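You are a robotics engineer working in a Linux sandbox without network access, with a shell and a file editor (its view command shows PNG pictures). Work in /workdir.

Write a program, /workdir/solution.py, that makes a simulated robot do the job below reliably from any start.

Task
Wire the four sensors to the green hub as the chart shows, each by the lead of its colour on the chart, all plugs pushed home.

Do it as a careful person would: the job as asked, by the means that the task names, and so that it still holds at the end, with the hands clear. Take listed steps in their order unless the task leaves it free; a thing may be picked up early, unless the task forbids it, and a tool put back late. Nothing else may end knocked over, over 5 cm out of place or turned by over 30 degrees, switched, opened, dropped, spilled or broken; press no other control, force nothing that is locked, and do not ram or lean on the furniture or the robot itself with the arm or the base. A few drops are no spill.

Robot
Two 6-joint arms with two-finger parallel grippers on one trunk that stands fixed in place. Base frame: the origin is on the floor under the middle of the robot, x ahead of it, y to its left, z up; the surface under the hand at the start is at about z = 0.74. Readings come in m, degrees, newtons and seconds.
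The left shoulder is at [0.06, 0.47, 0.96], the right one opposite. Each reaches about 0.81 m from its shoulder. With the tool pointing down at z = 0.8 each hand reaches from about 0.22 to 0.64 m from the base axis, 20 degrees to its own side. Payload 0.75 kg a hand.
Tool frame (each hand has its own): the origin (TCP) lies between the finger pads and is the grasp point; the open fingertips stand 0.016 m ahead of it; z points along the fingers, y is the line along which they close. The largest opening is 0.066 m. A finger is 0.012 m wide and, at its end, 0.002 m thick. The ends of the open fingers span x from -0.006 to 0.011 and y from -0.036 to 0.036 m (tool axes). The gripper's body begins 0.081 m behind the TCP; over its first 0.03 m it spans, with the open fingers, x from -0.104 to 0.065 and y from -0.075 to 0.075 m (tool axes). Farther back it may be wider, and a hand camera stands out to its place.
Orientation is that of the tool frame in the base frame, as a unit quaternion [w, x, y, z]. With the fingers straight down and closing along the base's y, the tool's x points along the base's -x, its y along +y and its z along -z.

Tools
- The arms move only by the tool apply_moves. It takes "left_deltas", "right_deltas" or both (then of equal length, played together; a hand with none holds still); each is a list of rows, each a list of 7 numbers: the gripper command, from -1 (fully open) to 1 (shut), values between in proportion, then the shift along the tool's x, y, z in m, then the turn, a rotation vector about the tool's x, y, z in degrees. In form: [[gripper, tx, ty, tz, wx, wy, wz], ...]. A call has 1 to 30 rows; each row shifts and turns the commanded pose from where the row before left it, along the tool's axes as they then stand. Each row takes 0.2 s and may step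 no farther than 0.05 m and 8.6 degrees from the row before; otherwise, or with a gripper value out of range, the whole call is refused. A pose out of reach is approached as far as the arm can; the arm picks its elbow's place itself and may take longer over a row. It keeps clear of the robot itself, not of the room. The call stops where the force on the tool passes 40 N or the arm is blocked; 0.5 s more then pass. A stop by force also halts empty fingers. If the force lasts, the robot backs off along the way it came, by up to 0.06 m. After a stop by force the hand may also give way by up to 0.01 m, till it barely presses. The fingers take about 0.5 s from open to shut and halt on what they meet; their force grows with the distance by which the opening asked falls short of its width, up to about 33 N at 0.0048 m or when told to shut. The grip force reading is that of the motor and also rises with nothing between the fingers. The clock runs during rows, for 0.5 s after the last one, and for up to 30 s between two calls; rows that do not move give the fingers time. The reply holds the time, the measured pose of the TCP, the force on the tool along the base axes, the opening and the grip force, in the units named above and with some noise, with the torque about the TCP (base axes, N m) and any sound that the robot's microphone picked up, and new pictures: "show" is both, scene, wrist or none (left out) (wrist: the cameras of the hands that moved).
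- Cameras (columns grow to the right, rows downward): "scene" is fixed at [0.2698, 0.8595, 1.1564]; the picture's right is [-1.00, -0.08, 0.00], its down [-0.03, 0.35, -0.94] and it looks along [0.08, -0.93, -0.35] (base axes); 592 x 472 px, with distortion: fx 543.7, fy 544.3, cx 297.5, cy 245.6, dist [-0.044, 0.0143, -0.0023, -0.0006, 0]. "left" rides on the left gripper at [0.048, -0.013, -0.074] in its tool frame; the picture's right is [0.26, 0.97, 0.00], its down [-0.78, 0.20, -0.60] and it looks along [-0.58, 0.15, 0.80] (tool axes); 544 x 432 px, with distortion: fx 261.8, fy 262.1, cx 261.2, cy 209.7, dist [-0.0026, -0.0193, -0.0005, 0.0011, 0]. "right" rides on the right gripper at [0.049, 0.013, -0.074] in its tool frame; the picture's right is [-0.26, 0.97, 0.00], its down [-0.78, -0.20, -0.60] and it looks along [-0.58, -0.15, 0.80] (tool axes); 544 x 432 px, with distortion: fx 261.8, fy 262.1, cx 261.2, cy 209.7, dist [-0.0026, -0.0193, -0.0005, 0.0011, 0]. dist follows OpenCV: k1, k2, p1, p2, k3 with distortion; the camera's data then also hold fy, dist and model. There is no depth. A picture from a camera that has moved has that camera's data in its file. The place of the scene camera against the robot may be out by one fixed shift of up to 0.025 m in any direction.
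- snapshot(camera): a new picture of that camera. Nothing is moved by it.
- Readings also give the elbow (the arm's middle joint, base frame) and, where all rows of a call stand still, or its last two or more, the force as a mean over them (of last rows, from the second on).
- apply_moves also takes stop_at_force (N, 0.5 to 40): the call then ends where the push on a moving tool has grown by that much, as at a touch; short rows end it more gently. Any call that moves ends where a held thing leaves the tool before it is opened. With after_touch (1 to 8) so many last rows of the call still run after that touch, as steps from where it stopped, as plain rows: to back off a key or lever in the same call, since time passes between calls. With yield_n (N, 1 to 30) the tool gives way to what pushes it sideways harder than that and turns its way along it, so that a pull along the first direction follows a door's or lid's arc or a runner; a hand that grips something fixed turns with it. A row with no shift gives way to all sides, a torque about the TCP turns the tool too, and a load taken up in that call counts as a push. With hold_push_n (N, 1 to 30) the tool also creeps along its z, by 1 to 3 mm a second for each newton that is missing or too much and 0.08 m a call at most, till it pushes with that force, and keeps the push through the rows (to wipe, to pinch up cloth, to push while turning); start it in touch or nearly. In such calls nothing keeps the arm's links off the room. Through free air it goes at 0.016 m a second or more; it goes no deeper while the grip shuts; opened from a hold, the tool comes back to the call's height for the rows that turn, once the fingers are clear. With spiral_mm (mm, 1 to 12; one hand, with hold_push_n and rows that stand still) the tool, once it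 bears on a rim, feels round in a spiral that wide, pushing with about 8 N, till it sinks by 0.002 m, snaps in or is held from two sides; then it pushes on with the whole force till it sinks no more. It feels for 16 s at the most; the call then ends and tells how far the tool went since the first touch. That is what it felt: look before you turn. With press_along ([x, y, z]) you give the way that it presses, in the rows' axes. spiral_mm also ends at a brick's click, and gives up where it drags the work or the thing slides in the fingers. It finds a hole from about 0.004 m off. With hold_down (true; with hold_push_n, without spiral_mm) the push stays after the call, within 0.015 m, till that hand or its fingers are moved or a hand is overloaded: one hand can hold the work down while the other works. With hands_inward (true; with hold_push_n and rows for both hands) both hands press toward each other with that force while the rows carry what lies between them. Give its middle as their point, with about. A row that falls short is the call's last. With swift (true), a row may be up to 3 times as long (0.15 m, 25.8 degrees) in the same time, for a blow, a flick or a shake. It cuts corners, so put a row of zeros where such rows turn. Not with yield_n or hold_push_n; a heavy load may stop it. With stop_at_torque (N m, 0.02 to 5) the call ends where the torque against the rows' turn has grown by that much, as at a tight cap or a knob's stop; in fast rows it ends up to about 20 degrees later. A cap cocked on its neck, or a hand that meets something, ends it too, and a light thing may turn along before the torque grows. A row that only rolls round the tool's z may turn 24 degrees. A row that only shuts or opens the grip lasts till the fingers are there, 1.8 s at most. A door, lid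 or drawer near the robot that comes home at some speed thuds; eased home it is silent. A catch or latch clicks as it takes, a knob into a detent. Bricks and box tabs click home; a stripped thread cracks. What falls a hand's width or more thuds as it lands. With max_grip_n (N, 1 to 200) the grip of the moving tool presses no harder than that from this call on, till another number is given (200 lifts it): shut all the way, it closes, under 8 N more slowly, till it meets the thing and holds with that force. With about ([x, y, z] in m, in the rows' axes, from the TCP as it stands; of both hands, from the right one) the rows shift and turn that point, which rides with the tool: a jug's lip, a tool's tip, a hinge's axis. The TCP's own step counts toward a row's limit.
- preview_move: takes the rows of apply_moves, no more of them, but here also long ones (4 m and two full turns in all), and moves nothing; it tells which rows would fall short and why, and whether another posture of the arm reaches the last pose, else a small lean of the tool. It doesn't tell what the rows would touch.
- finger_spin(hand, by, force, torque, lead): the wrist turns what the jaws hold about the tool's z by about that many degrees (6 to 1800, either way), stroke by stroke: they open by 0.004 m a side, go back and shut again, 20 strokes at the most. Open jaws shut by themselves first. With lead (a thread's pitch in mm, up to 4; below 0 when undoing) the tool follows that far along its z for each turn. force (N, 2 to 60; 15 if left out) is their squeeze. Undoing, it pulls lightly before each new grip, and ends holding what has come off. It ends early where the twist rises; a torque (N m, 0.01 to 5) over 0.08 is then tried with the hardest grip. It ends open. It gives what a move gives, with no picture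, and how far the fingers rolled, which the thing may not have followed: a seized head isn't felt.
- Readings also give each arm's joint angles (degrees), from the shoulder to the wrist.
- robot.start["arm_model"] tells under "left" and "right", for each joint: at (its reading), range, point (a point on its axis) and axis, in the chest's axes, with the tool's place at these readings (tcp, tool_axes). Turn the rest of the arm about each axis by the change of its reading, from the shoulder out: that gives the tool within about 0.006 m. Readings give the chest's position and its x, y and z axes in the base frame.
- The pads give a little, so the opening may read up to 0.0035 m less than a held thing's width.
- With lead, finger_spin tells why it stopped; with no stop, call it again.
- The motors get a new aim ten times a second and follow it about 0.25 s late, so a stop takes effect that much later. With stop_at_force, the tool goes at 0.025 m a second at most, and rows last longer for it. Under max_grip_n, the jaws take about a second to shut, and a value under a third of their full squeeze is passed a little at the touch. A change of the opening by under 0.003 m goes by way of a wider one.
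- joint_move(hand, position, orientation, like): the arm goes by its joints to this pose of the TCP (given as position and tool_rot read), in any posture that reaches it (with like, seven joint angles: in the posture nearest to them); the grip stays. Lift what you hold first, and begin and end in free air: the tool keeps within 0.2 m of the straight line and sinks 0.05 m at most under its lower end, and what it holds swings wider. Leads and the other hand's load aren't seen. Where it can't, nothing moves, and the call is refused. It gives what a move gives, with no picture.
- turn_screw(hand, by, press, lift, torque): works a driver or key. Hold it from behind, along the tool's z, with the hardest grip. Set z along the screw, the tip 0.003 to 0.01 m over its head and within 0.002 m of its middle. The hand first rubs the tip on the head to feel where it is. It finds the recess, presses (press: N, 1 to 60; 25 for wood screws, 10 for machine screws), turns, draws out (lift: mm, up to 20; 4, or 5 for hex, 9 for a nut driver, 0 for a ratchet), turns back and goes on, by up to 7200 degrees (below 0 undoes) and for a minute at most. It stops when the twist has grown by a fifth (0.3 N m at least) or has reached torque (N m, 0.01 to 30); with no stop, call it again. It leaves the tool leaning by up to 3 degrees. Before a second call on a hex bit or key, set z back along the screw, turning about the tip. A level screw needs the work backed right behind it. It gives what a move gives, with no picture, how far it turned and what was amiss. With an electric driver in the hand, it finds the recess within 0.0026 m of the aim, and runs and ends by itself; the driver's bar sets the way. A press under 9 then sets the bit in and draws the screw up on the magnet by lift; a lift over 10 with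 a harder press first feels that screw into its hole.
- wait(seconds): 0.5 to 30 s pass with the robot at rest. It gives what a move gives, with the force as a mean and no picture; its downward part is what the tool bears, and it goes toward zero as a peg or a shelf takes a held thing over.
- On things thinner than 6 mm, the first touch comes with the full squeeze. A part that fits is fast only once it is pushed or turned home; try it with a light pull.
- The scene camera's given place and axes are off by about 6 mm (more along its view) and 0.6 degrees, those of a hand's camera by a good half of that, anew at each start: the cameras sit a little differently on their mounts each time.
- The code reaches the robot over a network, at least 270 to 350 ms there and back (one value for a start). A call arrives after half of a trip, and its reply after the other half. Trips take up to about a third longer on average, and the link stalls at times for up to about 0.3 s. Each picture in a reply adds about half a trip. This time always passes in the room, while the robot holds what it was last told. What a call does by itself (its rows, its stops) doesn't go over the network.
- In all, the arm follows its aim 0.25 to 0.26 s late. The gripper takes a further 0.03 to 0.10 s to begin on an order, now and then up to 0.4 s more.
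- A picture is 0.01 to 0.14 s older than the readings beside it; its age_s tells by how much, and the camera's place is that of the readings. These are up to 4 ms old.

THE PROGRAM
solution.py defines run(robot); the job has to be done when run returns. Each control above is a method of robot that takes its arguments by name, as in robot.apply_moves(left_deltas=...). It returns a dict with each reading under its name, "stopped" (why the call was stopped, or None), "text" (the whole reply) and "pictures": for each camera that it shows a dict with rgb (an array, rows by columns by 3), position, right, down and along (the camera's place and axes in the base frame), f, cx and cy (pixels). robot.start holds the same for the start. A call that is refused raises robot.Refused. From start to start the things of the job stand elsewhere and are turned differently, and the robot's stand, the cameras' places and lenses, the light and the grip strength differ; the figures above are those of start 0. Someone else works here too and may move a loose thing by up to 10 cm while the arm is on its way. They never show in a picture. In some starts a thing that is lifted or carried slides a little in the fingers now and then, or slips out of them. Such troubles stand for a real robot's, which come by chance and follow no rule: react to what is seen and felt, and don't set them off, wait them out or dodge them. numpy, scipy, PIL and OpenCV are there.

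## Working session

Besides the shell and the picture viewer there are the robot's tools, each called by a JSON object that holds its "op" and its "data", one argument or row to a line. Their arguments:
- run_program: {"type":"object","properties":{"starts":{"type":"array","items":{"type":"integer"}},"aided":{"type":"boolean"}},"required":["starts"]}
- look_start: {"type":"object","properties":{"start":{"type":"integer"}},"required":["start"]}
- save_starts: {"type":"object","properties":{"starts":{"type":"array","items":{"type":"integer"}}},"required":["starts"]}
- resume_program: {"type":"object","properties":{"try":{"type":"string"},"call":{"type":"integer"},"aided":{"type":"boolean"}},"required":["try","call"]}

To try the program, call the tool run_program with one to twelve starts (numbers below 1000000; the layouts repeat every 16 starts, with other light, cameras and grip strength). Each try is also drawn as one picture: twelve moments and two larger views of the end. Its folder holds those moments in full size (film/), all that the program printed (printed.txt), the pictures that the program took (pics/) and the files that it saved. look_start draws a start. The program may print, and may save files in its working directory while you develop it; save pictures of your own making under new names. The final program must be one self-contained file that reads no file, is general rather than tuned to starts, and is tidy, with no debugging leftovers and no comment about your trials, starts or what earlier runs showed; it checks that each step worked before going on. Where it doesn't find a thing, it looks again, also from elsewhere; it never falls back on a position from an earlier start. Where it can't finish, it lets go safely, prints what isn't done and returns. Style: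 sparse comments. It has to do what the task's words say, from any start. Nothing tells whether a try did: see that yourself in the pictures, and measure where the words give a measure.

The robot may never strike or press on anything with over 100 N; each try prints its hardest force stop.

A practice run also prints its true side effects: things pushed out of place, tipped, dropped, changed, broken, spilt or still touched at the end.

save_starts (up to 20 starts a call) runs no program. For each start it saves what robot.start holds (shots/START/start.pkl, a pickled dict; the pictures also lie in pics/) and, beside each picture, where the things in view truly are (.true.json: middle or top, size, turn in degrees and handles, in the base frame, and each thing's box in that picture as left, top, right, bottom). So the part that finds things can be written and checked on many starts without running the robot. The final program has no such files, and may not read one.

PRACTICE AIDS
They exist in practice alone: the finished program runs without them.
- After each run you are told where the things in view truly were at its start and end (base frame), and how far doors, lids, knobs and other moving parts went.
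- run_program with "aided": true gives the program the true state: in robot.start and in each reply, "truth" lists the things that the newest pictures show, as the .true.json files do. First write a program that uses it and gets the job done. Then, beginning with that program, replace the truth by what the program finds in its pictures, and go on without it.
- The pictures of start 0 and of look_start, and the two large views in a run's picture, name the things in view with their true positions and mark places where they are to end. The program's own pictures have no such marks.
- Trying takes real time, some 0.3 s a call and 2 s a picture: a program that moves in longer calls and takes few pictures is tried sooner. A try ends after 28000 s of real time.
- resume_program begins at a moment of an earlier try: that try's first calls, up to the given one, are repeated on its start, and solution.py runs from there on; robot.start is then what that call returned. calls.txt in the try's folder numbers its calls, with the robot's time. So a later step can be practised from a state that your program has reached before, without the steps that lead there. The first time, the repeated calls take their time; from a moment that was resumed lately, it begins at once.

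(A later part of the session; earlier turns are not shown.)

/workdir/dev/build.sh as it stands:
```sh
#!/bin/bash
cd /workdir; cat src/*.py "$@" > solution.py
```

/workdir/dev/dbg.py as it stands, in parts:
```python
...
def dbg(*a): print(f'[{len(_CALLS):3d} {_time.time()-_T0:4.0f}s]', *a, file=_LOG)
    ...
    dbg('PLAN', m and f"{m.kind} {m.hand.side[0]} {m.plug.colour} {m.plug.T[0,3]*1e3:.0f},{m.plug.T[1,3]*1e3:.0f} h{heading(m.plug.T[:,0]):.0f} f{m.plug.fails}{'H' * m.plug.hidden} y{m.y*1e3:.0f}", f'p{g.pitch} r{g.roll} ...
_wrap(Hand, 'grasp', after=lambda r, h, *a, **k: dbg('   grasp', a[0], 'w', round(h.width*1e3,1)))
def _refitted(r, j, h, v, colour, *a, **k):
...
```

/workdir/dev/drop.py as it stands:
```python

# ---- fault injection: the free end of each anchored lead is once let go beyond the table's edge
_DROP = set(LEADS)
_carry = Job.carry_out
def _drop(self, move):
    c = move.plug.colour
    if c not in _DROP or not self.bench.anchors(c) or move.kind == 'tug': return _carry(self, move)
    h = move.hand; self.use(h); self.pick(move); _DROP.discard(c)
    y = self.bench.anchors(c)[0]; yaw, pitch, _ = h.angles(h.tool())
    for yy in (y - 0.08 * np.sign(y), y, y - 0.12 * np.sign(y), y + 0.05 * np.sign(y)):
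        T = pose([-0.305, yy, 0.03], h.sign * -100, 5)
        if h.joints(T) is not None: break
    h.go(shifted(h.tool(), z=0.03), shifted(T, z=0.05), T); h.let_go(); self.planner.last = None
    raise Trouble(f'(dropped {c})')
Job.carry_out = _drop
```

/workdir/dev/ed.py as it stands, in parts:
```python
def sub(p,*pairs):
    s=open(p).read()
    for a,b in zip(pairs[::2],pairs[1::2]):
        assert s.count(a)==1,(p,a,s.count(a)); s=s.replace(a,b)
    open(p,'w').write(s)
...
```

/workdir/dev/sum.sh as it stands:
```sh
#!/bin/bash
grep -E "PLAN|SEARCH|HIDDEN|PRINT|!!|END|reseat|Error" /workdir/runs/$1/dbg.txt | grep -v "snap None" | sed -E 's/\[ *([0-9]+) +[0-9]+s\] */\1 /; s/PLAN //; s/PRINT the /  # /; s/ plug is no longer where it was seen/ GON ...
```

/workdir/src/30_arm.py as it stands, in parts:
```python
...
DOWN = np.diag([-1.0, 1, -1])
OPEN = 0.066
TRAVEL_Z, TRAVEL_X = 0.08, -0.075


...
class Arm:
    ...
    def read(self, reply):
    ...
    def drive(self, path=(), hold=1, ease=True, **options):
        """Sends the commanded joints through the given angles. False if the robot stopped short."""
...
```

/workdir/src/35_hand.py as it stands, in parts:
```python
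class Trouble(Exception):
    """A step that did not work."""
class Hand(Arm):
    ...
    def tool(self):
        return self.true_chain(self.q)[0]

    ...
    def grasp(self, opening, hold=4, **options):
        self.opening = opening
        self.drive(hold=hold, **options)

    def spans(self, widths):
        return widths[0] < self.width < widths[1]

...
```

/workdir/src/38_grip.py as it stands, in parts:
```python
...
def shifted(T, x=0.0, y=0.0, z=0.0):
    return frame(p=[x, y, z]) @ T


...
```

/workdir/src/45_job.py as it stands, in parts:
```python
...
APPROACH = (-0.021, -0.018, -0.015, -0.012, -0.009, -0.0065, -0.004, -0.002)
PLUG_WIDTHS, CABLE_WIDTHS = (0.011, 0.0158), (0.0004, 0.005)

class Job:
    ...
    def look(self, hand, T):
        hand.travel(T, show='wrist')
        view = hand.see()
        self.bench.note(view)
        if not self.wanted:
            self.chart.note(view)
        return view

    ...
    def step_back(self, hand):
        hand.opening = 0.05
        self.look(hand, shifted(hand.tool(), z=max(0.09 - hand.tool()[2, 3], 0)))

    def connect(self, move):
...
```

```bash
cd /workdir && cat dev/seg.sh; dev/seg.sh 023_start62 289 318 "plugs" 170; cat src/22_fingers.py; sed -n '/def pinched/,/^def /p' src/25_plug.py
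```

```text
#!/bin/bash
# seg.sh RUN from to [pattern to drop]
awk -v a=$2 -v b=$3 '{s=$0; sub(/^\[ */,"",s); n=s+0; if (n>=a && n<=b) print}' /workdir/runs/$1/dbg.txt | grep -vE "${4:-plugs}" | sed -E 's/\[ *([0-9]+) +[0-9]+s\] */\1 /; s/  +/ /g; s/\[ /[/g' | cut -c1-${5:-150}
289 go [-114.5 204.5 54.4] [59.4 18.6 0. ] err [0.2 -1. 1.2] [0.1 0.1 0.1] F [-0.9 2. -7.2] w 29.6
289 PRINT a cable lies across the yellow plug
289 recover
290 go [-114.3 203.5 90. ] [59.3 18.5 0.1] err [-0.7 -2. 1.8] [0. 0.2 0.5] F [-1.5 2.2 -8.1] w 49.5
290 view 97 left edges False corr [-0.1 0.1 -0.1]
290 PLAN tug l yellow -110,207 h56 f3 y63 
290 tugpose [-142.5 151.4 17.6] [67.1 10. -0. ] to [-193. 65. 18.] [67.1 10. -0. ]
291 go [-142.5 151.4 92.6] [67.1 10. -0. ] err [1.6 3.1 -2.5] [-0.3 -0.3 -0.7] F [-9. 12. 1.2] w 39.8
291 view 98 left edges False corr [-0.2 0.1 -0.1]
291 tugpose [-127.2 182.6 17.6] [54.4 10. -0. ] to [-208. 124. 18.] [54.4 10. -0. ]
292 grasp 0.002 w 1.4
293 go [-129.4 179.5 38.6] [54.4 10. -0. ] err [-1.1 1. -0.2] [0.2 -0.3 0.2] F [-0.2 -1. 4. ] w 1.4
294 grasp 0.028 w 28.1
294 view 99 left edges False corr [0. 0.1 -0.1]
295 go [-129.2 181.6 28.6] [54.4 10. -0. ] err [-3.1 1.7 -2.9] [-1. 0.3 -0.3] F [-8.4 10.3 4.9] w 24.4
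296 go [-128. 183.1 17.6] [54.4 10. -0. ] err [2.4 0. -0.4] [0.2 -0.1 0. ] F [0.4 -0.9 3.5] w 24.4
297 grasp 0.001 w 3.8
298 go [-128. 183.1 29.6] [54.4 10. -0. ] err [0. -2.4 2.7] [0.4 0.2 0.4] F [4.1 -3.7 -7.5] w 3.8
298 view 100 left edges False corr [0. 0.1 -0.1]
298 PRINT the fingers do not hold the yellow cable alone
298 recover
299 go [-128.2 180.1 90. ] [53.9 9.8 0.3] err [1.2 -4.5 3.7] [0.4 0.2 0.5] F [0.1 1.2 -9.4] w 49.7
299 view 101 left edges 42 corr [-0.1 0. 0.2]
299 PLAN tug l yellow -111,206 h57 f3 y63 
299 tugpose [-133. 187.1 17.6] [34.9 10. -0. ] to [-153. 59. 18.] [34.9 10. -0. ]
300 go [-133. 187.1 92.6] [34.9 10. -0. ] err [2. 1.4 1.9] [0.5 -0.5 0.2] F [7.9 -7.5 -5.7] w 39.6
300 view 102 left edges 67 corr [0.1 0.1 0. ]
300 tugpose [-137.6 175. 17.6] [55.1 10. -0. ] to [-202. 98. 18.] [55.1 10. -0. ]
301 grasp 0.002 w 7.9
302 go [-139.7 171.9 38.6] [55.1 10. -0. ] err [-0.6 1. -3.6] [-0.4 0. -0.7] F [0.2 -0.2 4.1] w 6.9
303 grasp 0.028 w 27.8
303 view 103 left edges False corr [0.1 0.1 -0. ]
303 PRINT the yellow cable is not where it was seen
303 recover
304 go [-140.7 172.6 90. ] [55.9 9.9 -0.5] err [0.1 -1. 2. ] [0. 0.4 0.2] F [-0.9 -0.3 -9. ] w 49.5
304 view 104 left edges False corr [0.1 0.1 -0. ]
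304 SEARCH yellow 1
304 survey
305 !! None stopped in row 25 (left hand): the force on the tool passed its limit at 40 N (the readings are from after the stop); the commanded pose is now the measured o
305 PRINT the left hand was stopped: stopped in row 25 (left hand): the force on the tool passed its limit at 40 N (the readings are from after the stop); the commanded p
305 recover
306 !! pop None
306 go [-191.4 265.6 178.1] [24.9 3.5 3.9] err [1.5 4.9 -1.1] [-0.8 -0.6 0.4] F [9.8 -7.1 1.3] w 49.8
306 view 105 left edges False corr [0.2 0. 0.1]
307 go [-35. 255. 90.] [-60. 15. -0.] err [-0.8 2.4 -6.8] [-0.3 1.1 0.2] F [-13.6 5.9 1.6] w 59.9
307 view 106 left edges 129 corr [-0.3 -0.5 0.1]
307 INSPECT 0.255 -0.7
308 go [-35. 155. 90.] [-60. 15. -0.] err [0.2 -0.1 -5.1] [0.1 0.6 0.2] F [-13.8 9.9 0.9] w 59.9
308 view 107 left edges 166 corr [0.1 -0. -0.2]
308 INSPECT 0.155 -1.1
309 go [-35. 21. 90.] [-60. 15. -0.] err [-3.6 0.3 -3. ] [0.2 -0.1 0.2] F [-20.4 19.8 0.9] w 59.9
309 view 108 left edges 217 corr [-0. 0.2 0.4]
309 INSPECT 0.021 -0.3
311 go [-224.9 384.1 237.9] [0.5 -0. -0. ] err [2.3 -1.9 13.1] [0.6 -1.5 0.2] F [10.2 -4.9 1.2] w 59.9
312 go [-35. -21. 90.] [60. 15. -0.] err [-0. 0.6 -1. ] [-0.3 0.2 0.1] F [-19.5 -16.4 -0.5] w 60.1
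312 view 109 right edges 204 corr [-0.9 0.1 0.1]
312 INSPECT -0.021 -0.9
313 go [-35. -255. 90.] [60. 15. -0.] err [-1.5 -0.5 1.1] [0.3 -0.3 -0.6] F [-14.8 -4. 1.3] w 60.1
313 view 110 right edges 131 corr [-0.2 0.3 1.1]
313 INSPECT -0.255 0.1
314 go [-35. -155. 90.] [60. 15. -0.] err [1. -0.2 0.2] [-0.2 -0.3 0.5] F [-14.5 -8.2 1.1] w 60.1
314 view 111 right edges 173 corr [0. 0.1 0.2]
314 INSPECT -0.155 None
315 go [-35. -155. 90.] [0. 8. -18.] err [0. -1.1 -0. ] [0.3 -0.2 -0.1] F [-14.3 -7.5 1.5] w 60.1
315 view 112 right edges 180 corr [-0.5 0.3 0.1]
315 INSPECT -0.155 None
316 go [-35. -155. 90.] [35. 12. -8.] err [-1.1 0.3 -1. ] [-0.1 0.1 -0.3] F [-14.3 -8.6 0.8] w 60.1
316 view 113 right edges 141 corr [-0.1 0.3 0.2]
316 INSPECT -0.155 None
316 PRINT the yellow plug is not in its socket
316 recover
317 go [-36.1 -155.2 90. ] [35.3 11.7 -8. ] err [1.9 -0.3 1.3] [0.2 0.1 -0.1] F [-15. -9.1 1.2] w 50.1
317 view 114 right edges 105 corr [-0.2 0.3 0.2]
318 go [-35. -63. 90.] [60. 15. -0.] err [-1.6 1.8 -0.8] [-0. -0.2 0.4] F [-16.9 -13.8 1.4] w 59.6
318 view 115 right edges 198 corr [-0.1 -0.2 -0.2]
318 INSPECT -0.063 -0.7
318 PLAN tug l yellow -67,268 h42 f0 y63 


# ---------------------------------------------------------------- the fingers
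# Tool frame points of a finger: x, distance outward from its pad, z.

FINGER_TIP = np.array([(0.0133, 0.0093, -0.005), (0.0093, -0.0002, 0.016), (-0.0009, -0.0003, 0.016),
                       (-0.0163, 0.0036, -0.03)])
FINGER_PARTS = (np.vstack([FINGER_TIP, [(0.018, 0.003, -0.024), (0.018, 0.018, -0.024)]]),
                np.array([(x, y, z) for x, z in ((-0.017, -0.03), (0.018, -0.028), (0.021, -0.045), (-0.022, -0.068),
                                                 (0.012, -0.068)) for y in (0.004, 0.042)]))


def finger_points(P, side, width):
    return np.asarray(P) * [1, side, 1] + [0, side * width / 2, 0]


def fit_mount(view, mount, width):
    """The camera's true place on the gripper, from the outline of the open fingertips; or None."""
    P, along = [], []
    for side in (-1, 1):
        corners = finger_points(FINGER_TIP, side, width)
        for a, b, count in zip(corners, corners[1:], (12, 6, 16)):
            P += [a + (b - a) * t for t in np.linspace(0.15, 0.85, count)]
            along += [side * unit(b - a)] * count
    P = np.array(P)
    n = unit(view.project(P + 1e-4 * np.array(along), mount) - view.project(P, mount)) @ [[0, 1], [-1, 0]]
    level = np.log(view.hi + 10)
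    shifts = np.stack(np.meshgrid(*[np.arange(-0.009, 0.0091, 0.001)] * 3), -1).reshape(-1, 1, 3)
    uv = view.project(P - shifts @ mount[:3, :3].T, mount)
    score = np.clip(sample(level, uv + 2.5 * n, 0) - sample(level, uv - 2.5 * n, 0), 0, 0.7).sum(1)
    x = np.r_[shifts[score.argmax(), 0], 0, 0, 0]
    for span in (4, 3, 2):
        at, ts = view.project(P, mount @ step(x)), np.arange(-span, span + 0.01, 0.25)
        line = at[:, None] + n[:, None] * ts[:, None]
        rise = sample(view.hi, line + n[:, None]) - sample(view.hi, line - n[:, None])
        w = np.maximum(rise - 0.7 * rise.max(1, keepdims=True), 0) + 1e-9
        e, ok = at + n * (w @ ts / w.sum(1))[:, None], rise.max(1) > 15
        x, _ = robust_fit(lambda x: ((view.project(P, mount @ step(x)) - e) * n).sum(1) * ok,
                          x, np.r_[[0.003] * 3, [0.005] * 3], span / 4)
    ok &= np.abs(((view.project(P, mount @ step(x)) - e) * n).sum(1)) < 1
    return mount @ step(x) if ok.mean() > 0.6 else None


def finger_free(view, mount, width):
    """1 where the fingers don't cover the picture."""
    clear = np.ones((view.h, view.w), np.float32)
    for side in (-1, 1):
        for part in FINGER_PARTS:
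            cover(clear, view.project(finger_points(part, side, width), mount))
    return clear
def pinched(view, tool):
    """The leads whose cables come out from between the shut fingers."""
    lines = [[(x0 + x, y + slope * x, z) for x in np.linspace(0, reach, 5)]
             for z in np.arange(0.016, -0.025, -0.002) for y in (-0.002, 0, 0.002) for slope in (-0.3, 0, 0.3)
             for x0, reach in [(0.012, 0.012) if z > 0.009 else (0.012 - z / 6, 0.006)]]
    uv = view.project(apply(tool, lines))
    masks = {lead: view.lead(lead) * (view.clear * view.mask(lead) if lead == 'black' else 1) for lead in LEADS}
    return [lead for lead in LEADS if sample(masks[lead], uv).mean(1).max() > 0.7]
```

```bash
cd /workdir && cat dev/show2.py | head -30; python3 dev/show2.py 023_start62:100,101,102,103
```

```text
"""show2.py RUN:view,view RUN:view ..."""
exec(open('/workdir/dev/show.py').read().split("if __name__")[0])
ims=[];names=[]
for a in sys.argv[1:]:
    run,ks=a.split(':'); V,C=load(run)
    for k in ks.split(','):
        r=V[int(k)]; v=mkview(r); im=cv2.imdecode(r['pic']['rgb'],1)[:,:,::-1].copy()
        if 'fit' in r:
            for part in (BODY,RELIEF,PIN): dots(im,v.project(apply(r['fit'][1],outline(v,r['fit'][1],part)[0])),(0,255,0),r=0)
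        ims.append(im); names.append(k)
montage(ims,min(3,len(ims)),'/workdir/out/a.png',0.9 if len(ims)>3 else 1,names)
```

View /workdir/out/a.png

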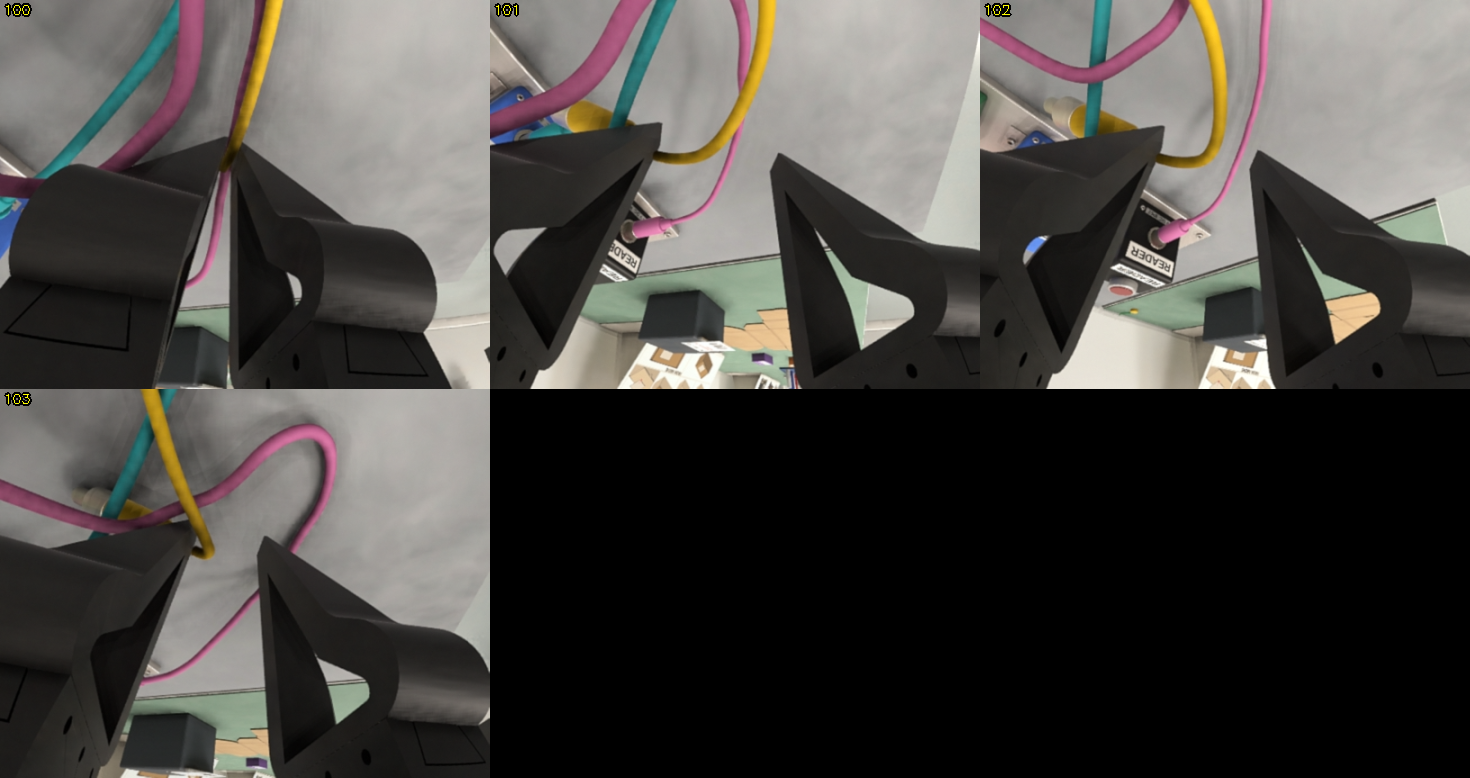

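```bash
cd /workdir && cat dev/ed.py; grep -n "CABLE\b" src/25_plug.py | head -3; grep -n "grasp(" src/*.py
```

```text
def sub(p,*pairs):
    s=open(p).read()
    for a,b in zip(pairs[::2],pairs[1::2]):
        assert s.count(a)==1,(p,a,s.count(a)); s=s.replace(a,b)
    open(p,'w').write(s)
def cut(p,a,b,new):
    s=open(p).read(); i=s.index(a); j=s.index(b,i) if b else len(s); open(p,'w').write(s[:i]+new+s[j:])
6:RADIUS, TIP, SHOULDER, CABLE = 0.0075, 0.0343, 0.0243, 0.0022
src/35_hand.py:185:    def grasp(self, opening, hold=4, **options):
src/35_hand.py:193:        self.grasp(opening)
src/45_job.py:105:        hand.grasp(0.002, hold=2)
src/45_job.py:107:        hand.grasp(0.028, show='wrist')
src/45_job.py:135:        hand.grasp(0)
src/45_job.py:187:        hand.grasp(0.001)
src/45_job.py:314:        hand.grasp(0)
```

```bash
cd /workdir && cp -r src /tmp/src_before_gentle && python3 - <<'E'
exec(open('/workdir/dev/ed.py').read())
sub('src/35_hand.py', '''    def grasp(self, opening, hold=4, **options):
        self.opening = opening
        self.drive(hold=hold, **options)
''','''    def grasp(self, opening, force=FIRM, hold=4, **options):
        self.opening = opening
        self.drive(hold=hold, max_grip_n=force, **options)
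''')
sub('src/30_arm.py','OPEN = 0.066\n','OPEN = 0.066\nGENTLE, FIRM = 8, 200\n')
sub('src/45_job.py','hand.grasp(0.002, hold=2)','hand.grasp(0.002, GENTLE, hold=2)',
'''        hand.grasp(0)
        if not hand.spans(PLUG_WIDTHS):
''','''        hand.grasp(0, GENTLE, hold=6)
        hand.grasp(0)
        if not hand.spans(PLUG_WIDTHS):
''','hand.grasp(0.001)','hand.grasp(0.001, GENTLE, hold=6)')
sub('dev/dbg.py',"dbg('   grasp', a[0], 'w', round(h.width*1e3,1))","dbg('   grasp', a, 'w', round(h.width*1e3,1), 'gf', h.reply[h.side+'_grasp_force'])")
E
dev/build.sh dev/dbg.py dev/drop.py
```

```text
(no output)
```

{"op": "run_program", "data": {
  "starts": [66,68],
  "aided": true
}}

```text
start 66: the program ran to its end; ended at 1488 s after 451 calls; force stops 2, the hardest at 40 N; side effects: none; picture: runs/025_start66/film.png
truly, at the start (base frame, m): pink lead middle [0.356, 0.376, 0.743]; pink plug middle [0.318, 0.245, 0.748], turned 173.0 degrees; pink plug middle [0.366, 0.24, 0.748], turned 11.0 degrees; teal lead middle [0.426, -0.122, 0.743]; teal plug middle [0.42, 0.015, 0.748], turned 170.0 degrees; teal plug middle [0.468, 0.006, 0.748], turned -9.0 degrees; yellow lead middle [0.406, 0.265, 0.743]; yellow plug middle [0.406, 0.125, 0.748], turned 26.0 degrees; yellow plug middle [0.45, 0.146, 0.748], turned 26.0 degrees; black lead middle [0.337, -0.115, 0.743]; black plug middle [0.293, 0.013, 0.748], turned -170.0 degrees; black plug middle [0.34, 0.023, 0.748], turned 11.0 degrees; address label middle [0.572, 0.64, 0.815], turned -90.0 degrees; label feeder middle [0.62, 0.64, 0.777], turned -90.0 degrees
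truly, at the end (base frame, m): pink lead middle [0.386, 0.219, 0.76]; pink plug middle [0.504, 0.111, 0.782], turned -88.0 degrees; pink plug middle [0.504, 0.345, 0.782], turned 92.0 degrees; teal lead middle [0.395, 0.153, 0.767]; teal plug middle [0.503, 0.245, 0.782], turned -90.0 degrees; teal plug middle [0.504, 0.027, 0.782], turned 89.0 degrees; yellow lead middle [0.39, 0.063, 0.76]; yellow plug middle [0.504, -0.064, 0.781], turned -98.0 degrees; yellow plug middle [0.504, 0.153, 0.782], turned 107.0 degrees; black lead middle [0.405, -0.042, 0.767]; black plug middle [0.504, -0.165, 0.782], turned 5.0 degrees; black plug middle [0.504, 0.069, 0.782], turned 91.0 degrees; trial cell middle [0.399, -0.454, 0.756], turned -90.0 degrees; trial cell middle [0.399, -0.496, 0.756], turned -90.0 degrees; round lot divider middle [0.399, -0.538, 0.756], turned -90.0 degrees; sliding gripper head middle [0.555, -0.468, 0.828], slid to 0.0 (shut 0.0, open 0.149)
truly, parts that move: sliding gripper head slides from 0 (shut) to 149 (open) mm: 0 at the start, 0 to 0 on the way, 0 at the end
the left hand was stopped: out of reach
the left hand was stopped: out of reach
the black plug is no longer where it was seen
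a cable lies across the yellow plug
the left hand was stopped: stopped in row 12 (left hand): the force on the tool passed its limit at 40 N (the readings are from after the stop); the commanded pose is now the measured one
the yellow plug is no longer where it was seen
the left hand was stopped: out of reach
the fingers did not close on the black plug alone
(dropped black)
All eight plugs are home.

start 68: the program ran to its end; ended at 2019 s after 599 calls; force stops 2, the hardest at 40 N; side effects: none; picture: runs/025_start68/film.png
truly, at the start (base frame, m): pink lead middle [0.269, 0.104, 0.743]; pink plug middle [0.284, -0.032, 0.747], turned -163.0 degrees; pink plug middle [0.33, -0.018, 0.747], turned -163.0 degrees; teal lead middle [0.413, -0.321, 0.744]; teal plug middle [0.409, -0.187, 0.747], turned 173.0 degrees; teal plug middle [0.454, -0.189, 0.748], turned 168.0 degrees; yellow lead middle [0.395, 0.178, 0.743]; yellow plug middle [0.395, 0.042, 0.748], turned 17.0 degrees; yellow plug middle [0.442, 0.05, 0.748], turned 11.0 degrees; black lead middle [0.354, -0.363, 0.744]; black plug middle [0.311, -0.229, 0.747], turned 9.0 degrees; black plug middle [0.361, -0.232, 0.747], turned 10.0 degrees; sliding gripper head middle [0.555, -0.618, 0.828], slid to 0.0 (shut 0.0, open 0.149); wiring chart middle [0.745, -0.188, 0.873], turned -99.0 degrees; trial cell middle [0.399, -0.604, 0.756], turned -90.0 degrees; trial cell middle [0.399, -0.646, 0.756], turned -90.0 degrees
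truly, at the end (base frame, m): pink lead middle [0.459, 0.078, 0.768]; pink plug middle [0.504, -0.039, 0.782], turned -90.0 degrees; pink plug middle [0.504, 0.195, 0.782], turned -90.0 degrees; teal lead middle [0.464, -0.031, 0.798]; teal plug middle [0.504, -0.123, 0.782], turned 85.0 degrees; teal plug middle [0.504, 0.095, 0.782], turned -90.0 degrees; yellow lead middle [0.419, -0.102, 0.774]; yellow plug middle [0.504, -0.214, 0.782], turned -92.0 degrees; yellow plug middle [0.504, 0.003, 0.781], turned 95.0 degrees; black lead middle [0.457, -0.166, 0.794]; black plug middle [0.504, -0.081, 0.782], turned -86.0 degrees; black plug middle [0.504, -0.314, 0.782], turned -93.0 degrees; address label middle [0.572, 0.49, 0.815], turned -90.0 degrees; trial cell middle [0.399, -0.604, 0.756], turned -90.0 degrees; brown mailer right inner wall middle [0.459, 0.591, 0.741], turned to -0.0 degrees (shut 90.0, open 0.0); trial cell middle [0.399, -0.646, 0.756], turned -90.0 degrees
truly, parts that move: sliding gripper head slides from 0 (shut) to 149 (open) mm: 0 at the start, 0 to 0 on the way, 0 at the end; brown mailer right inner wall turns from 90 (shut) to 0 (open) degrees: -0 at the start, -0 to -0 on the way, -0 at the end; brown mailer right wall top turns from 90 (shut) to 0 (open) degrees: -0 at the start, -0 to -0 on the way, -0 at the end; brown mailer right front ear turns from 90 (shut) to 0 (open) degrees: -0 at the start, -0 to -0 on the way, -0 at the end
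the fingers did not close on the teal cable alone
the teal plug does not sit well in the fingers
(dropped yellow)
the right hand was stopped: out of reach
the right hand was stopped: stopped in row 1 (right hand): the arm was blocked (hand on the robot's body); the commanded pose is now the measured one
the black plug is no longer where it was seen
the teal cable cannot be gripped
the teal plug is no longer where it was seen
the teal plug is no longer where it was seen
(dropped black)
the yellow plug is no longer where it was seen
All eight plugs are home.
```

```bash
cd /workdir; for r in 025_start66 025_start68; do echo == $r; dev/sum.sh $r 110; grep -E "grasp \((0,|0.001)" runs/$r/dbg.txt | sed -E 's/\[ *([0-9]+) +[0-9]+s\] *grasp /\1 /' | tr '\n' ';' ; echo; done
```

```text
== 025_start66
17 connect r black -227,-83 h101 f0 y-255 p18 r0 a0 o28
45 SEARCH black 0
48 connect l pink -155,156 h-96 f0 y255 p18 r0 a8 o20
78 SEARCH pink 0
92   # left hand was stopped: out of reach
97 connect r teal -54,-90 h80 f0 y-63 p26 r10 a8 o28
129 SEARCH teal 0
140   # left hand was stopped: out of reach
145 connect l yellow -74,62 h-65 f0 y63 p18 r0 a8 o28
173 SEARCH yellow 0
177   # black GONE
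178 connect l teal -127,-83 h-19 f0 y155 p18 r-10 a-4 o20
221 PRINT a cable lies across the yellow plug
222 tug l yellow -114,-61 h-43 f3 y-155 
237 !! None stopped in row 12 (left hand): the force on the tool passed its limit at 40 N (the readings are fr
237   # left hand was stopped: stopped in row 12 (left hand): the force on the tool passed its limit at 40 N (
242   # yellow GONE
254   # left hand was stopped: out of reach
260 connect r yellow -155,-135 h-39 f0 y-155 p26 r0 a0 o28
300   # fingers did not close on the black plug alone
303 connect l pink -163,-23 h-69 f0 y21 p18 r0 a0 o28
332 tug r black -190,-64 h105 f1 y-21 
346 SEARCH black 0
361 PRINT (dropped black)
362 SEARCH black 1
371 HIDDEN black False
371 SEARCH black 2
380 HIDDEN black [-252.9 -245.7    7.5] h144 el0
381 tug r black -253,-246 h144 f0H y-21 
393 connect l black -100,-151 h-34 f0 y-21 p26 r0 a0 o28
428 reseat
441 !! None stopped in row 1 (left hand): the force on the tool passed its limit at 40 N (the readings are fro
451 PRINT All eight plugs are home.
451 END
24 (0, 8) w 14.9 gf 4.6;25 (0,) w 13.7 gf 32.9;57 (0, 8) w 14.4 gf 8.3;58 (0,) w 13.8 gf 32.3;89 (0, 8) w 14.4 gf 4.9;90 (0,) w 13.6 gf 29.4;106 (0, 8) w 14.4 gf 9.0;107 (0,) w 14.1 gf 32.0;137 (0, 8) w 14.4 gf 8.0;138 (0,) w 13.7 gf 32.6;152 (0, 8) w 14.4 gf 9.2;153 (0,) w 13.6 gf 32.9;185 (0, 8) w 14.4 gf 6.9;186 (0,) w 13.6 gf 30.7;215 (0, 8) w 14.2 gf 8.8;216 (0,) w 13.8 gf 31.6;231 (0.001, 8) w 4.0 gf 6.1;251 (0, 8) w 14.4 gf 7.8;252 (0,) w 13.8 gf 30.8;269 (0, 8) w 14.4 gf 8.5;270 (0,) w 13.9 gf 31.8;299 (0, 8) w 18.4 gf 7.4;300 (0,) w 16.1 gf 33.0;311 (0, 8) w 14.3 gf 8.9;312 (0,) w 14.0 gf 31.9;341 (0.001, 8) w 3.9 gf 8.8;356 (0, 8) w 14.5 gf 7.5;357 (0,) w 13.9 gf 31.3;388 (0.001, 8) w 2.6 gf 9.7;402 (0, 8) w 14.4 gf 8.5;403 (0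,) w 13.9 gf 30.4;433 (0,) w 13.5 gf 33.0;
== 025_start68
24 connect r black -159,-180 h100 f0 y-255 p18 r0 a0 o28
52 SEARCH black 0
56 connect l pink -194,49 h-74 f0 y255 p18 r0 a0 o28
86 SEARCH pink 0
90 connect l yellow -80,116 h-80 f0 y63 p26 r0 a0 o28
118 SEARCH yellow 0
124 SEARCH yellow 1
130 tug r teal -65,-144 h76 f0 y-63 
137   # fingers did not close on the teal cable alone
140 connect r teal -57,-145 h79 f0 y-63 p18 r10 a0 o28
150   # teal plug does not sit well in the fingers
167 !! thud None
168 PRINT (dropped yellow)
169 connect r teal -85,-82 h80 f0 y-63 p26 r0 a8 o28
197 SEARCH teal 0
210   # right hand was stopped: out of reach
213 SEARCH teal 1
222 HIDDEN teal False
237 !! thud None
238 !! None stopped in row 1 (right hand): the arm was blocked (hand on the robot's body); the commanded pose 
238   # right hand was stopped: stopped in row 1 (right hand): the arm was blocked (hand on the robot's body);
241 SEARCH pink 1
250 HIDDEN pink [-266.   247.     7.5] h-151 el0
251 tug l pink -266,247 h-151 f0H y21 
263 SEARCH pink 0
266 tug r black -257,-103 h144 f0 y-21 
280 SEARCH black 0
281 relay l pink -211,187 h-128 f0 y21 p2 r0 a0 o28
297 connect r pink -177,71 h-31 f0 y21 p26 r0 a0 o28
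328   # black GONE
329 tug r teal -121,-170 h100 f0 y155 
330   # teal cable cannot be gripped
331 relay r teal -121,-170 h100 f0 y155 p2 r0 a-4 o28
333   # teal GONE
334 relay r teal -122,-162 h-71 f0 y155 p26 r0 a0 o28
336   # teal GONE
350 PRINT (dropped black)
351 SEARCH yellow 2
360 HIDDEN yellow [-263.7  149.     7.5] h168 el0
362 SEARCH black 1
371 HIDDEN black [-262.9 -207.7    7.5] h174 el0
373 tug l yellow -264,149 h168 f0H y-155 
388 SEARCH yellow 0
389 tug r black -263,-208 h174 f0H y-21 
403 SEARCH black 0
406 connect r black -174,-53 h83 f0 y-21 p26 r0 a0 o28
434 relay l yellow -69,140 h-73 f0 y-155 p10 r0 a8 o28
440   # yellow GONE
441 relay l yellow -96,133 h-95 f0 y-155 p26 r0 a0 o28
455 connect r yellow -156,43 h24 f0 y-155 p10 r0 a0 o28
485 SEARCH teal 2
493 HIDDEN teal [-264.5 -100.5    7.5] h162 el0
497 tug r teal -265,-100 h162 f0H y155 
509 connect l teal -146,87 h151 f0 y155 p10 r0 a0 o28
542 reseat
554 !! None stopped in row 1 (left hand): the force on the tool passed its limit at 40 N (the readings are fro
559 reseat
570 !! None stopped in row 1 (left hand): the force on the tool passed its limit at 40 N (the readings are fro
578 reseat
599 PRINT All eight plugs are home.
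599 END
31 (0, 8) w 14.2 gf 8.2;32 (0,) w 13.9 gf 20.8;65 (0, 8) w 14.5 gf 8.3;66 (0,) w 14.0 gf 21.4;97 (0, 8) w 14.2 gf 7.1;98 (0,) w 14.0 gf 21.5;137 (0.001, 8) w 6.4 gf 9.2;147 (0, 8) w 14.2 gf 7.7;148 (0,) w 13.9 gf 21.1;162 (0, 8) w 14.2 gf 7.4;163 (0,) w 13.9 gf 20.9;176 (0, 8) w 14.4 gf 8.0;177 (0,) w 13.7 gf 21.6;205 (0, 8) w 14.5 gf 8.1;206 (0,) w 13.9 gf 21.1;232 (0, 8) w 14.3 gf 7.3;233 (0,) w 14.0 gf 20.9;258 (0.001, 8) w 3.0 gf 10.3;275 (0.001, 8) w 3.7 gf 9.1;290 (0, 8) w 14.4 gf 7.1;291 (0,) w 13.8 gf 20.5;306 (0, 8) w 14.3 gf 7.7;307 (0,) w 14.0 gf 21.1;345 (0, 8) w 14.4 gf 6.9;346 (0,) w 13.5 gf 20.7;383 (0.001, 8) w 3.5 gf 9.5;398 (0.001, 8) w 3.6 gf 9.1;413 (0, 8) w 14.5 gf 7.9;414 (0,) w 14.1 gf 20.6;448 (0, 8) w 14.3 gf 8.3;449 (0,) w 13.7 gf 20.6;464 (0, 8) w 14.7 gf 7.2;465 (0,) w 13.8 gf 21.6;504 (0.001, 8) w 3.9 gf 9.0;520 (0, 8) w 14.7 gf 7.1;521 (0,) w 13.9 gf 21.3;547 (0,) w 14.0 gf 21.2;564 (0,) w 13.9 gf 21.0;583 (0,) w 14.1 gf 20.5;
```

```bash
cd /workdir && dev/seg.sh 025_start66 222 243 plugs 150; dev/seg.sh 025_start68 540 572 plugs 130
```

```text
222 go [-126.8 -56.1 90. ] [-41.2 17.7 -11.4] err [-1.1 1.6 -1.2] [-0.1 0.5 -0.4] F [-1.2 -2. -8.4] w 49.8
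222 view 76 right edges 182 corr [-0.1 0.4 -0.6]
222 PLAN tug l yellow -114,-61 h-43 f3 y-155 
224 go [-223.4 -451.7 240.1] [1. -0. -0.] err [0.4 -3.5 5.2] [-0.6 -1.1 0.5] F [11. 5.7 0.6] w 49.8
224 tugpose [-182. 39. 17.6] [-71.7 10. 0. ] to [-206. 136. 18.] [-71.7 10. 0. ]
225 go [-182. 39. 92.6] [-71.7 10. 0. ] err [-0.6 -0.6 1. ] [0. -0.2 -0.6] F [-7.8 9. 3.9] w 39.7
225 view 77 left edges 72 corr [-0. -0.1 -0.6]
225 tugpose [-177.8 41.3 17.6] [-73.5 10. -0. ] to [-215. 101. 18.] [-73.5 10. -0. ]
226 grasp (0.002, 8) w 3.1 gf 0.0
227 go [-178.8 44.9 38.6] [-73.5 10. -0. ] err [1.1 -0.8 0.5] [-0.1 -0.2 0.2] F [-6. 7.6 4.5] w 3.1
228 grasp (0.028,) w 28.2 gf 0.0
228 view 78 left edges 51 corr [0.1 0. -0.4]
229 go [-178.3 43.2 28.6] [-73.5 10. -0. ] err [1. -0.9 0. ] [-0. -0.3 0.1] F [-6.1 7. 5.3] w 24.3
230 go [-177.8 41.3 17.6] [-73.5 10. -0. ] err [0.2 1.1 -0.2] [-0.2 0.2 -0.8] F [-6. 9.7 5.3] w 24.3
231 grasp (0.001, 8) w 4.0 gf 6.1
232 go [-177.8 41.3 29.6] [-73.5 10. -0. ] err [0. 3.5 -0.7] [-0. 0.7 0.2] F [7.5 -8.4 -8.8] w 4.0
232 view 79 left edges False corr [0. 0.1 -0.4]
233 go [-214.6 100.8 19.6] [-73.5 10. -0. ] err [3.3 1.1 1.7] [-0.5 -0.3 -0.2] F [4.7 -2. 6.1] w 4.0
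234 grasp (0.02,) w 19.4 gf 0.0
235 go [-210.3 107.3 51.1] [-73.1 10.7 -0.8] err [2.8 0.4 3. ] [-0.6 -0.2 -0.3] F [9.2 -9.5 -8.4] w 19.7
236 go [-207.5 107.7 90. ] [-72.6 10.9 -1.3] err [10.5 2.2 5.8] [-1.3 -1.2 -0.7] F [11.2 -2.3 -11.4] w 48.1
236 view 80 left edges 71 corr [0.1 0.1 -0.4]
237 !! None stopped in row 12 (left hand): the force on the tool passed its limit at 40 N (the readings are from after the stop); the commanded pose i
237 PRINT the left hand was stopped: stopped in row 12 (left hand): the force on the tool passed its limit at 40 N (the readings are from after the st
237 recover
238 go [-189. 132. 128.] [-55.9 13.2 -2.9] err [-1.1 -2.9 3.2] [0.3 0.4 -0.3] F [19. -8.1 -14.5] w 49.1
238 view 81 left edges 135 corr [0.2 0.1 -0.6]
238 pick
239 go [-143.8 -5.6 82.1] [-40.3 2. 0. ] err [-17.7 2.7 -12.7] [-0. 2.3 1.8] F [-10.2 11.7 1.6] w 40.0
239 view 82 left edges 116 corr [-0.1 0.2 -0.2]
240 grasp (0.002, 8) w 1.8 gf 0.0
241 go [-144.6 -6. 38.1] [-41.4 2. 0. ] err [0.3 1.5 -2.3] [-0.7 0.3 0.7] F [-1.2 0.8 4.9] w 1.8
242 grasp (0.028,) w 28.0 gf 0.1
242 view 83 left edges 66 corr [0.1 0.1 -0.2]
242 PRINT the yellow plug is no longer where it was seen
242 recover
243 go [-143.9 -4.7 90. ] [-42. 1.9 -0.6] err [1.4 -0.6 -0.6] [-0. 0.1 0.4] F [0.1 -1.6 -7.9] w 50.2
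243 view 84 left edges 196 corr [-0.1 0.1 -0.1]
243 pick
540 grasp (0.024,) w 23.4 gf 0.1
541 go [-27.3 160.2 80.6] [1.9 14.6 9.7] err [-1.9 1.4 -5.4] [-0.3 0.9 0.2] F [14.4 -18.6 -6.9] w 23.1
542 go [-35. 155. 90.] [-60. 15. -0.] err [3. 7.4 -3.5] [0.2 0.8 -0.4] F [-14.7 12.1 1.4] w 60.1
542 view 202 left edges 172 corr [-0.2 -0.3 -0.4]
542 INSPECT 0.155 1.3
542 reseat
543 go [-35.7 155. 87.4] [0. 18. -0.] err [0. -0.5 1.2] [-0. -0.6 -0.4] F [-15.2 15.3 0.4] w 25.9
543 view 203 left edges 83 corr [-0.2 -0.1 -0.2]
544 go [-30.4 155. 71.2] [0. 18. -0.] err [1.2 -0.6 0.6] [0.3 0. 0.1] F [-10.8 9.9 3.2] w 25.9
545 go [-27.4 155. 61.7] [0. 18. -0.] err [1.4 0.4 -0. ] [-0. -0.4 -0.3] F [-8.4 7.4 4.7] w 25.9
546 go [-24.9 155. 54.1] [0. 18. -0.] err [-0.5 -0.2 0.1] [-0.1 0.2 0.3] F [-13.9 14.2 4.5] w 25.9
547 grasp (0,) w 14.0 gf 21.2
547 push
548 press 1.0 tip [8.7 0.1 -0.1] F [-19.7 17.7 4.1]
549 press 4.5 tip [8.9 -0.1 -0.3] F [-11.8 5.4 6.5]
550 press 8.0 tip [10.2 0.1 -0.3] F [-22.7 13.6 6. ]
551 press 11.5 tip [10.5 -0. -0.4] F [-14.8 1. 6.5]
552 press 15.0 tip [10.7 0. -0.4] F [-24.4 6.7 5.9]
553 press 18.5 tip [12.4 0.2 0.2] F [-26.1 7.4 6.2]
554 !! None stopped in row 1 (left hand): the force on the tool passed its limit at 40 N (the readings are from after the stop); t
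554 press 22.0 tip [12.6 -0.4 0.1] F [4.5 -4.1 1.6]
555 grasp (0.024,) w 24.0 gf 0.0
556 go [-30.5 154.2 82.7] [-0.5 17.5 -0.3] err [3.4 0.5 9.8] [0.1 -0.4 -0.1] F [15.4 -15.7 -6. ] w 24.0
557 go [-35. 255. 90.] [-60. 15. -0.] err [3.1 -0.1 11.3] [0. -0.9 0.4] F [-15.1 7.8 0.4] w 60.0
557 view 204 left edges 140 corr [-0.5 -0.4 0.3]
557 INSPECT 0.255 -0.6
558 go [-35. 155. 90.] [-60. 15. -0.] err [0.4 0.9 -1.1] [-0.4 0.2 0.1] F [-17.3 14.2 1.4] w 60.0
558 view 205 left edges 164 corr [-0. -0.2 -0.3]
558 INSPECT 0.155 -0.8
559 go [-35. 63. 90.] [-60. 15. -0.] err [-0.5 0.8 -0.5] [-0.3 0. -0.1] F [-22.4 22.9 -0.1] w 60.0
559 view 206 left edges 208 corr [-0.1 -0.1 -0.2]
559 INSPECT 0.063 0.9
559 reseat
560 go [-35.3 82.6 82.9] [0. 18. 26.] err [0.7 -1.1 -0.3] [-0. 0.5 -0.4] F [-14.8 15. 2.4] w 26.1
560 view 207 left edges 141 corr [-0.1 -0.2 0.2]
561 go [-30.1 75.5 68.3] [0. 18. 26.] err [0.9 -0.6 -0.4] [-0.2 -0.1 -0.2] F [-13.5 15.5 4.4] w 26.1
562 go [-27. 71.3 59.8] [0. 18. 26.] err [-0.6 -0.9 0.2] [-0. -0.1 0.5] F [-13.4 14.5 4.2] w 26.1
563 go [-24.5 68. 53. ] [0. 18. 26.] err [0.5 -0.1 0.6] [0.2 -0.1 -0.4] F [-14.8 14.6 4.5] w 26.1
564 grasp (0,) w 13.9 gf 21.0
564 push
565 press 1.0 tip [9.2 -0.1 -0.1] F [-18.9 17.1 4.8]
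566 press 4.5 tip [9.3 -0.3 -0.2] F [-20.1 11.7 7.1]
567 press 8.0 tip [10.1 -0.4 0. ] F [-18.6 8.8 5. ]
568 press 11.5 tip [11.1 -0.1 -0.1] F [-16.5 4.4 6. ]
569 press 15.0 tip [11.2 -0. -0.1] F [-28. 11.3 6.7]
570 !! None stopped in row 1 (left hand): the force on the tool passed its limit at 40 N (the readings are from after the stop); t
570 press 17.4 tip [11. -0.6 -0.1] F [-2.4 3.4 1.2]
571 grasp (0.024,) w 23.9 gf 0.1
572 go [-31.1 80. 78.9] [0.3 18. 26.3] err [0.3 0.3 -2.6] [-0.3 -0.2 -0.2] F [13.8 -14.9 -7.7] w 23.9
```

```bash
cd /workdir && python3 dev/show2.py 025_start66:79,80,81,82,83,84
```

```text
(no output)
```

View /workdir/out/a.png

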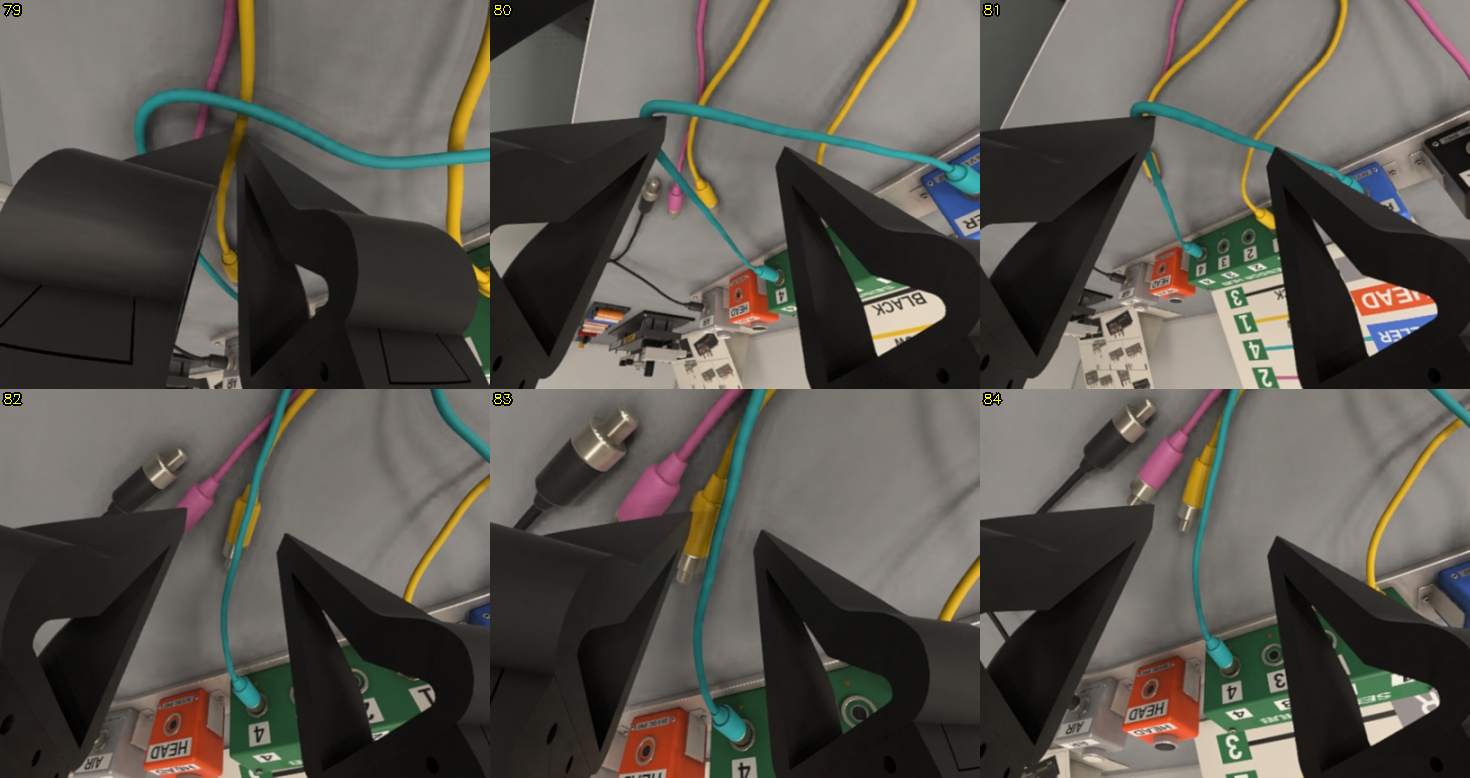

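```bash
cd /workdir && python3 - <<'E'
exec(open('/workdir/dev/ed.py').read())
sub('src/45_job.py','''        hand.grasp(0, GENTLE, hold=6)
        hand.grasp(0)
        if not hand.spans(PLUG_WIDTHS):
            raise Trouble(f'the fingers did not close on the {colour} plug alone')
''','''        for force in (GENTLE, FIRM):
            hand.grasp(0, force, hold=6)
            if not hand.spans(PLUG_WIDTHS):
                raise Trouble(f'the fingers did not close on the {colour} plug alone')
''','''        hand.opening = 0.05
        self.look(hand, shifted(hand.tool(), z=max(0.09 - hand.tool()[2, 3], 0)))
''','''        """Rises toward the rail, so that a seated lead that a finger has dragged along goes slack and drops off."""
        hand.opening = 0.05
        x, _, z = hand.tool()[:3, 3]
        self.look(hand, shifted(hand.tool(), x=np.clip(-0.14 - x, 0, 0.04), z=max(0.09 - z, 0)))
''','(0.011, 0.0158), (0.0004, 0.005)','(0.011, 0.0158), (0.0008, 0.005)')
E
dev/build.sh dev/dbg.py
```

```text
(no output)
```

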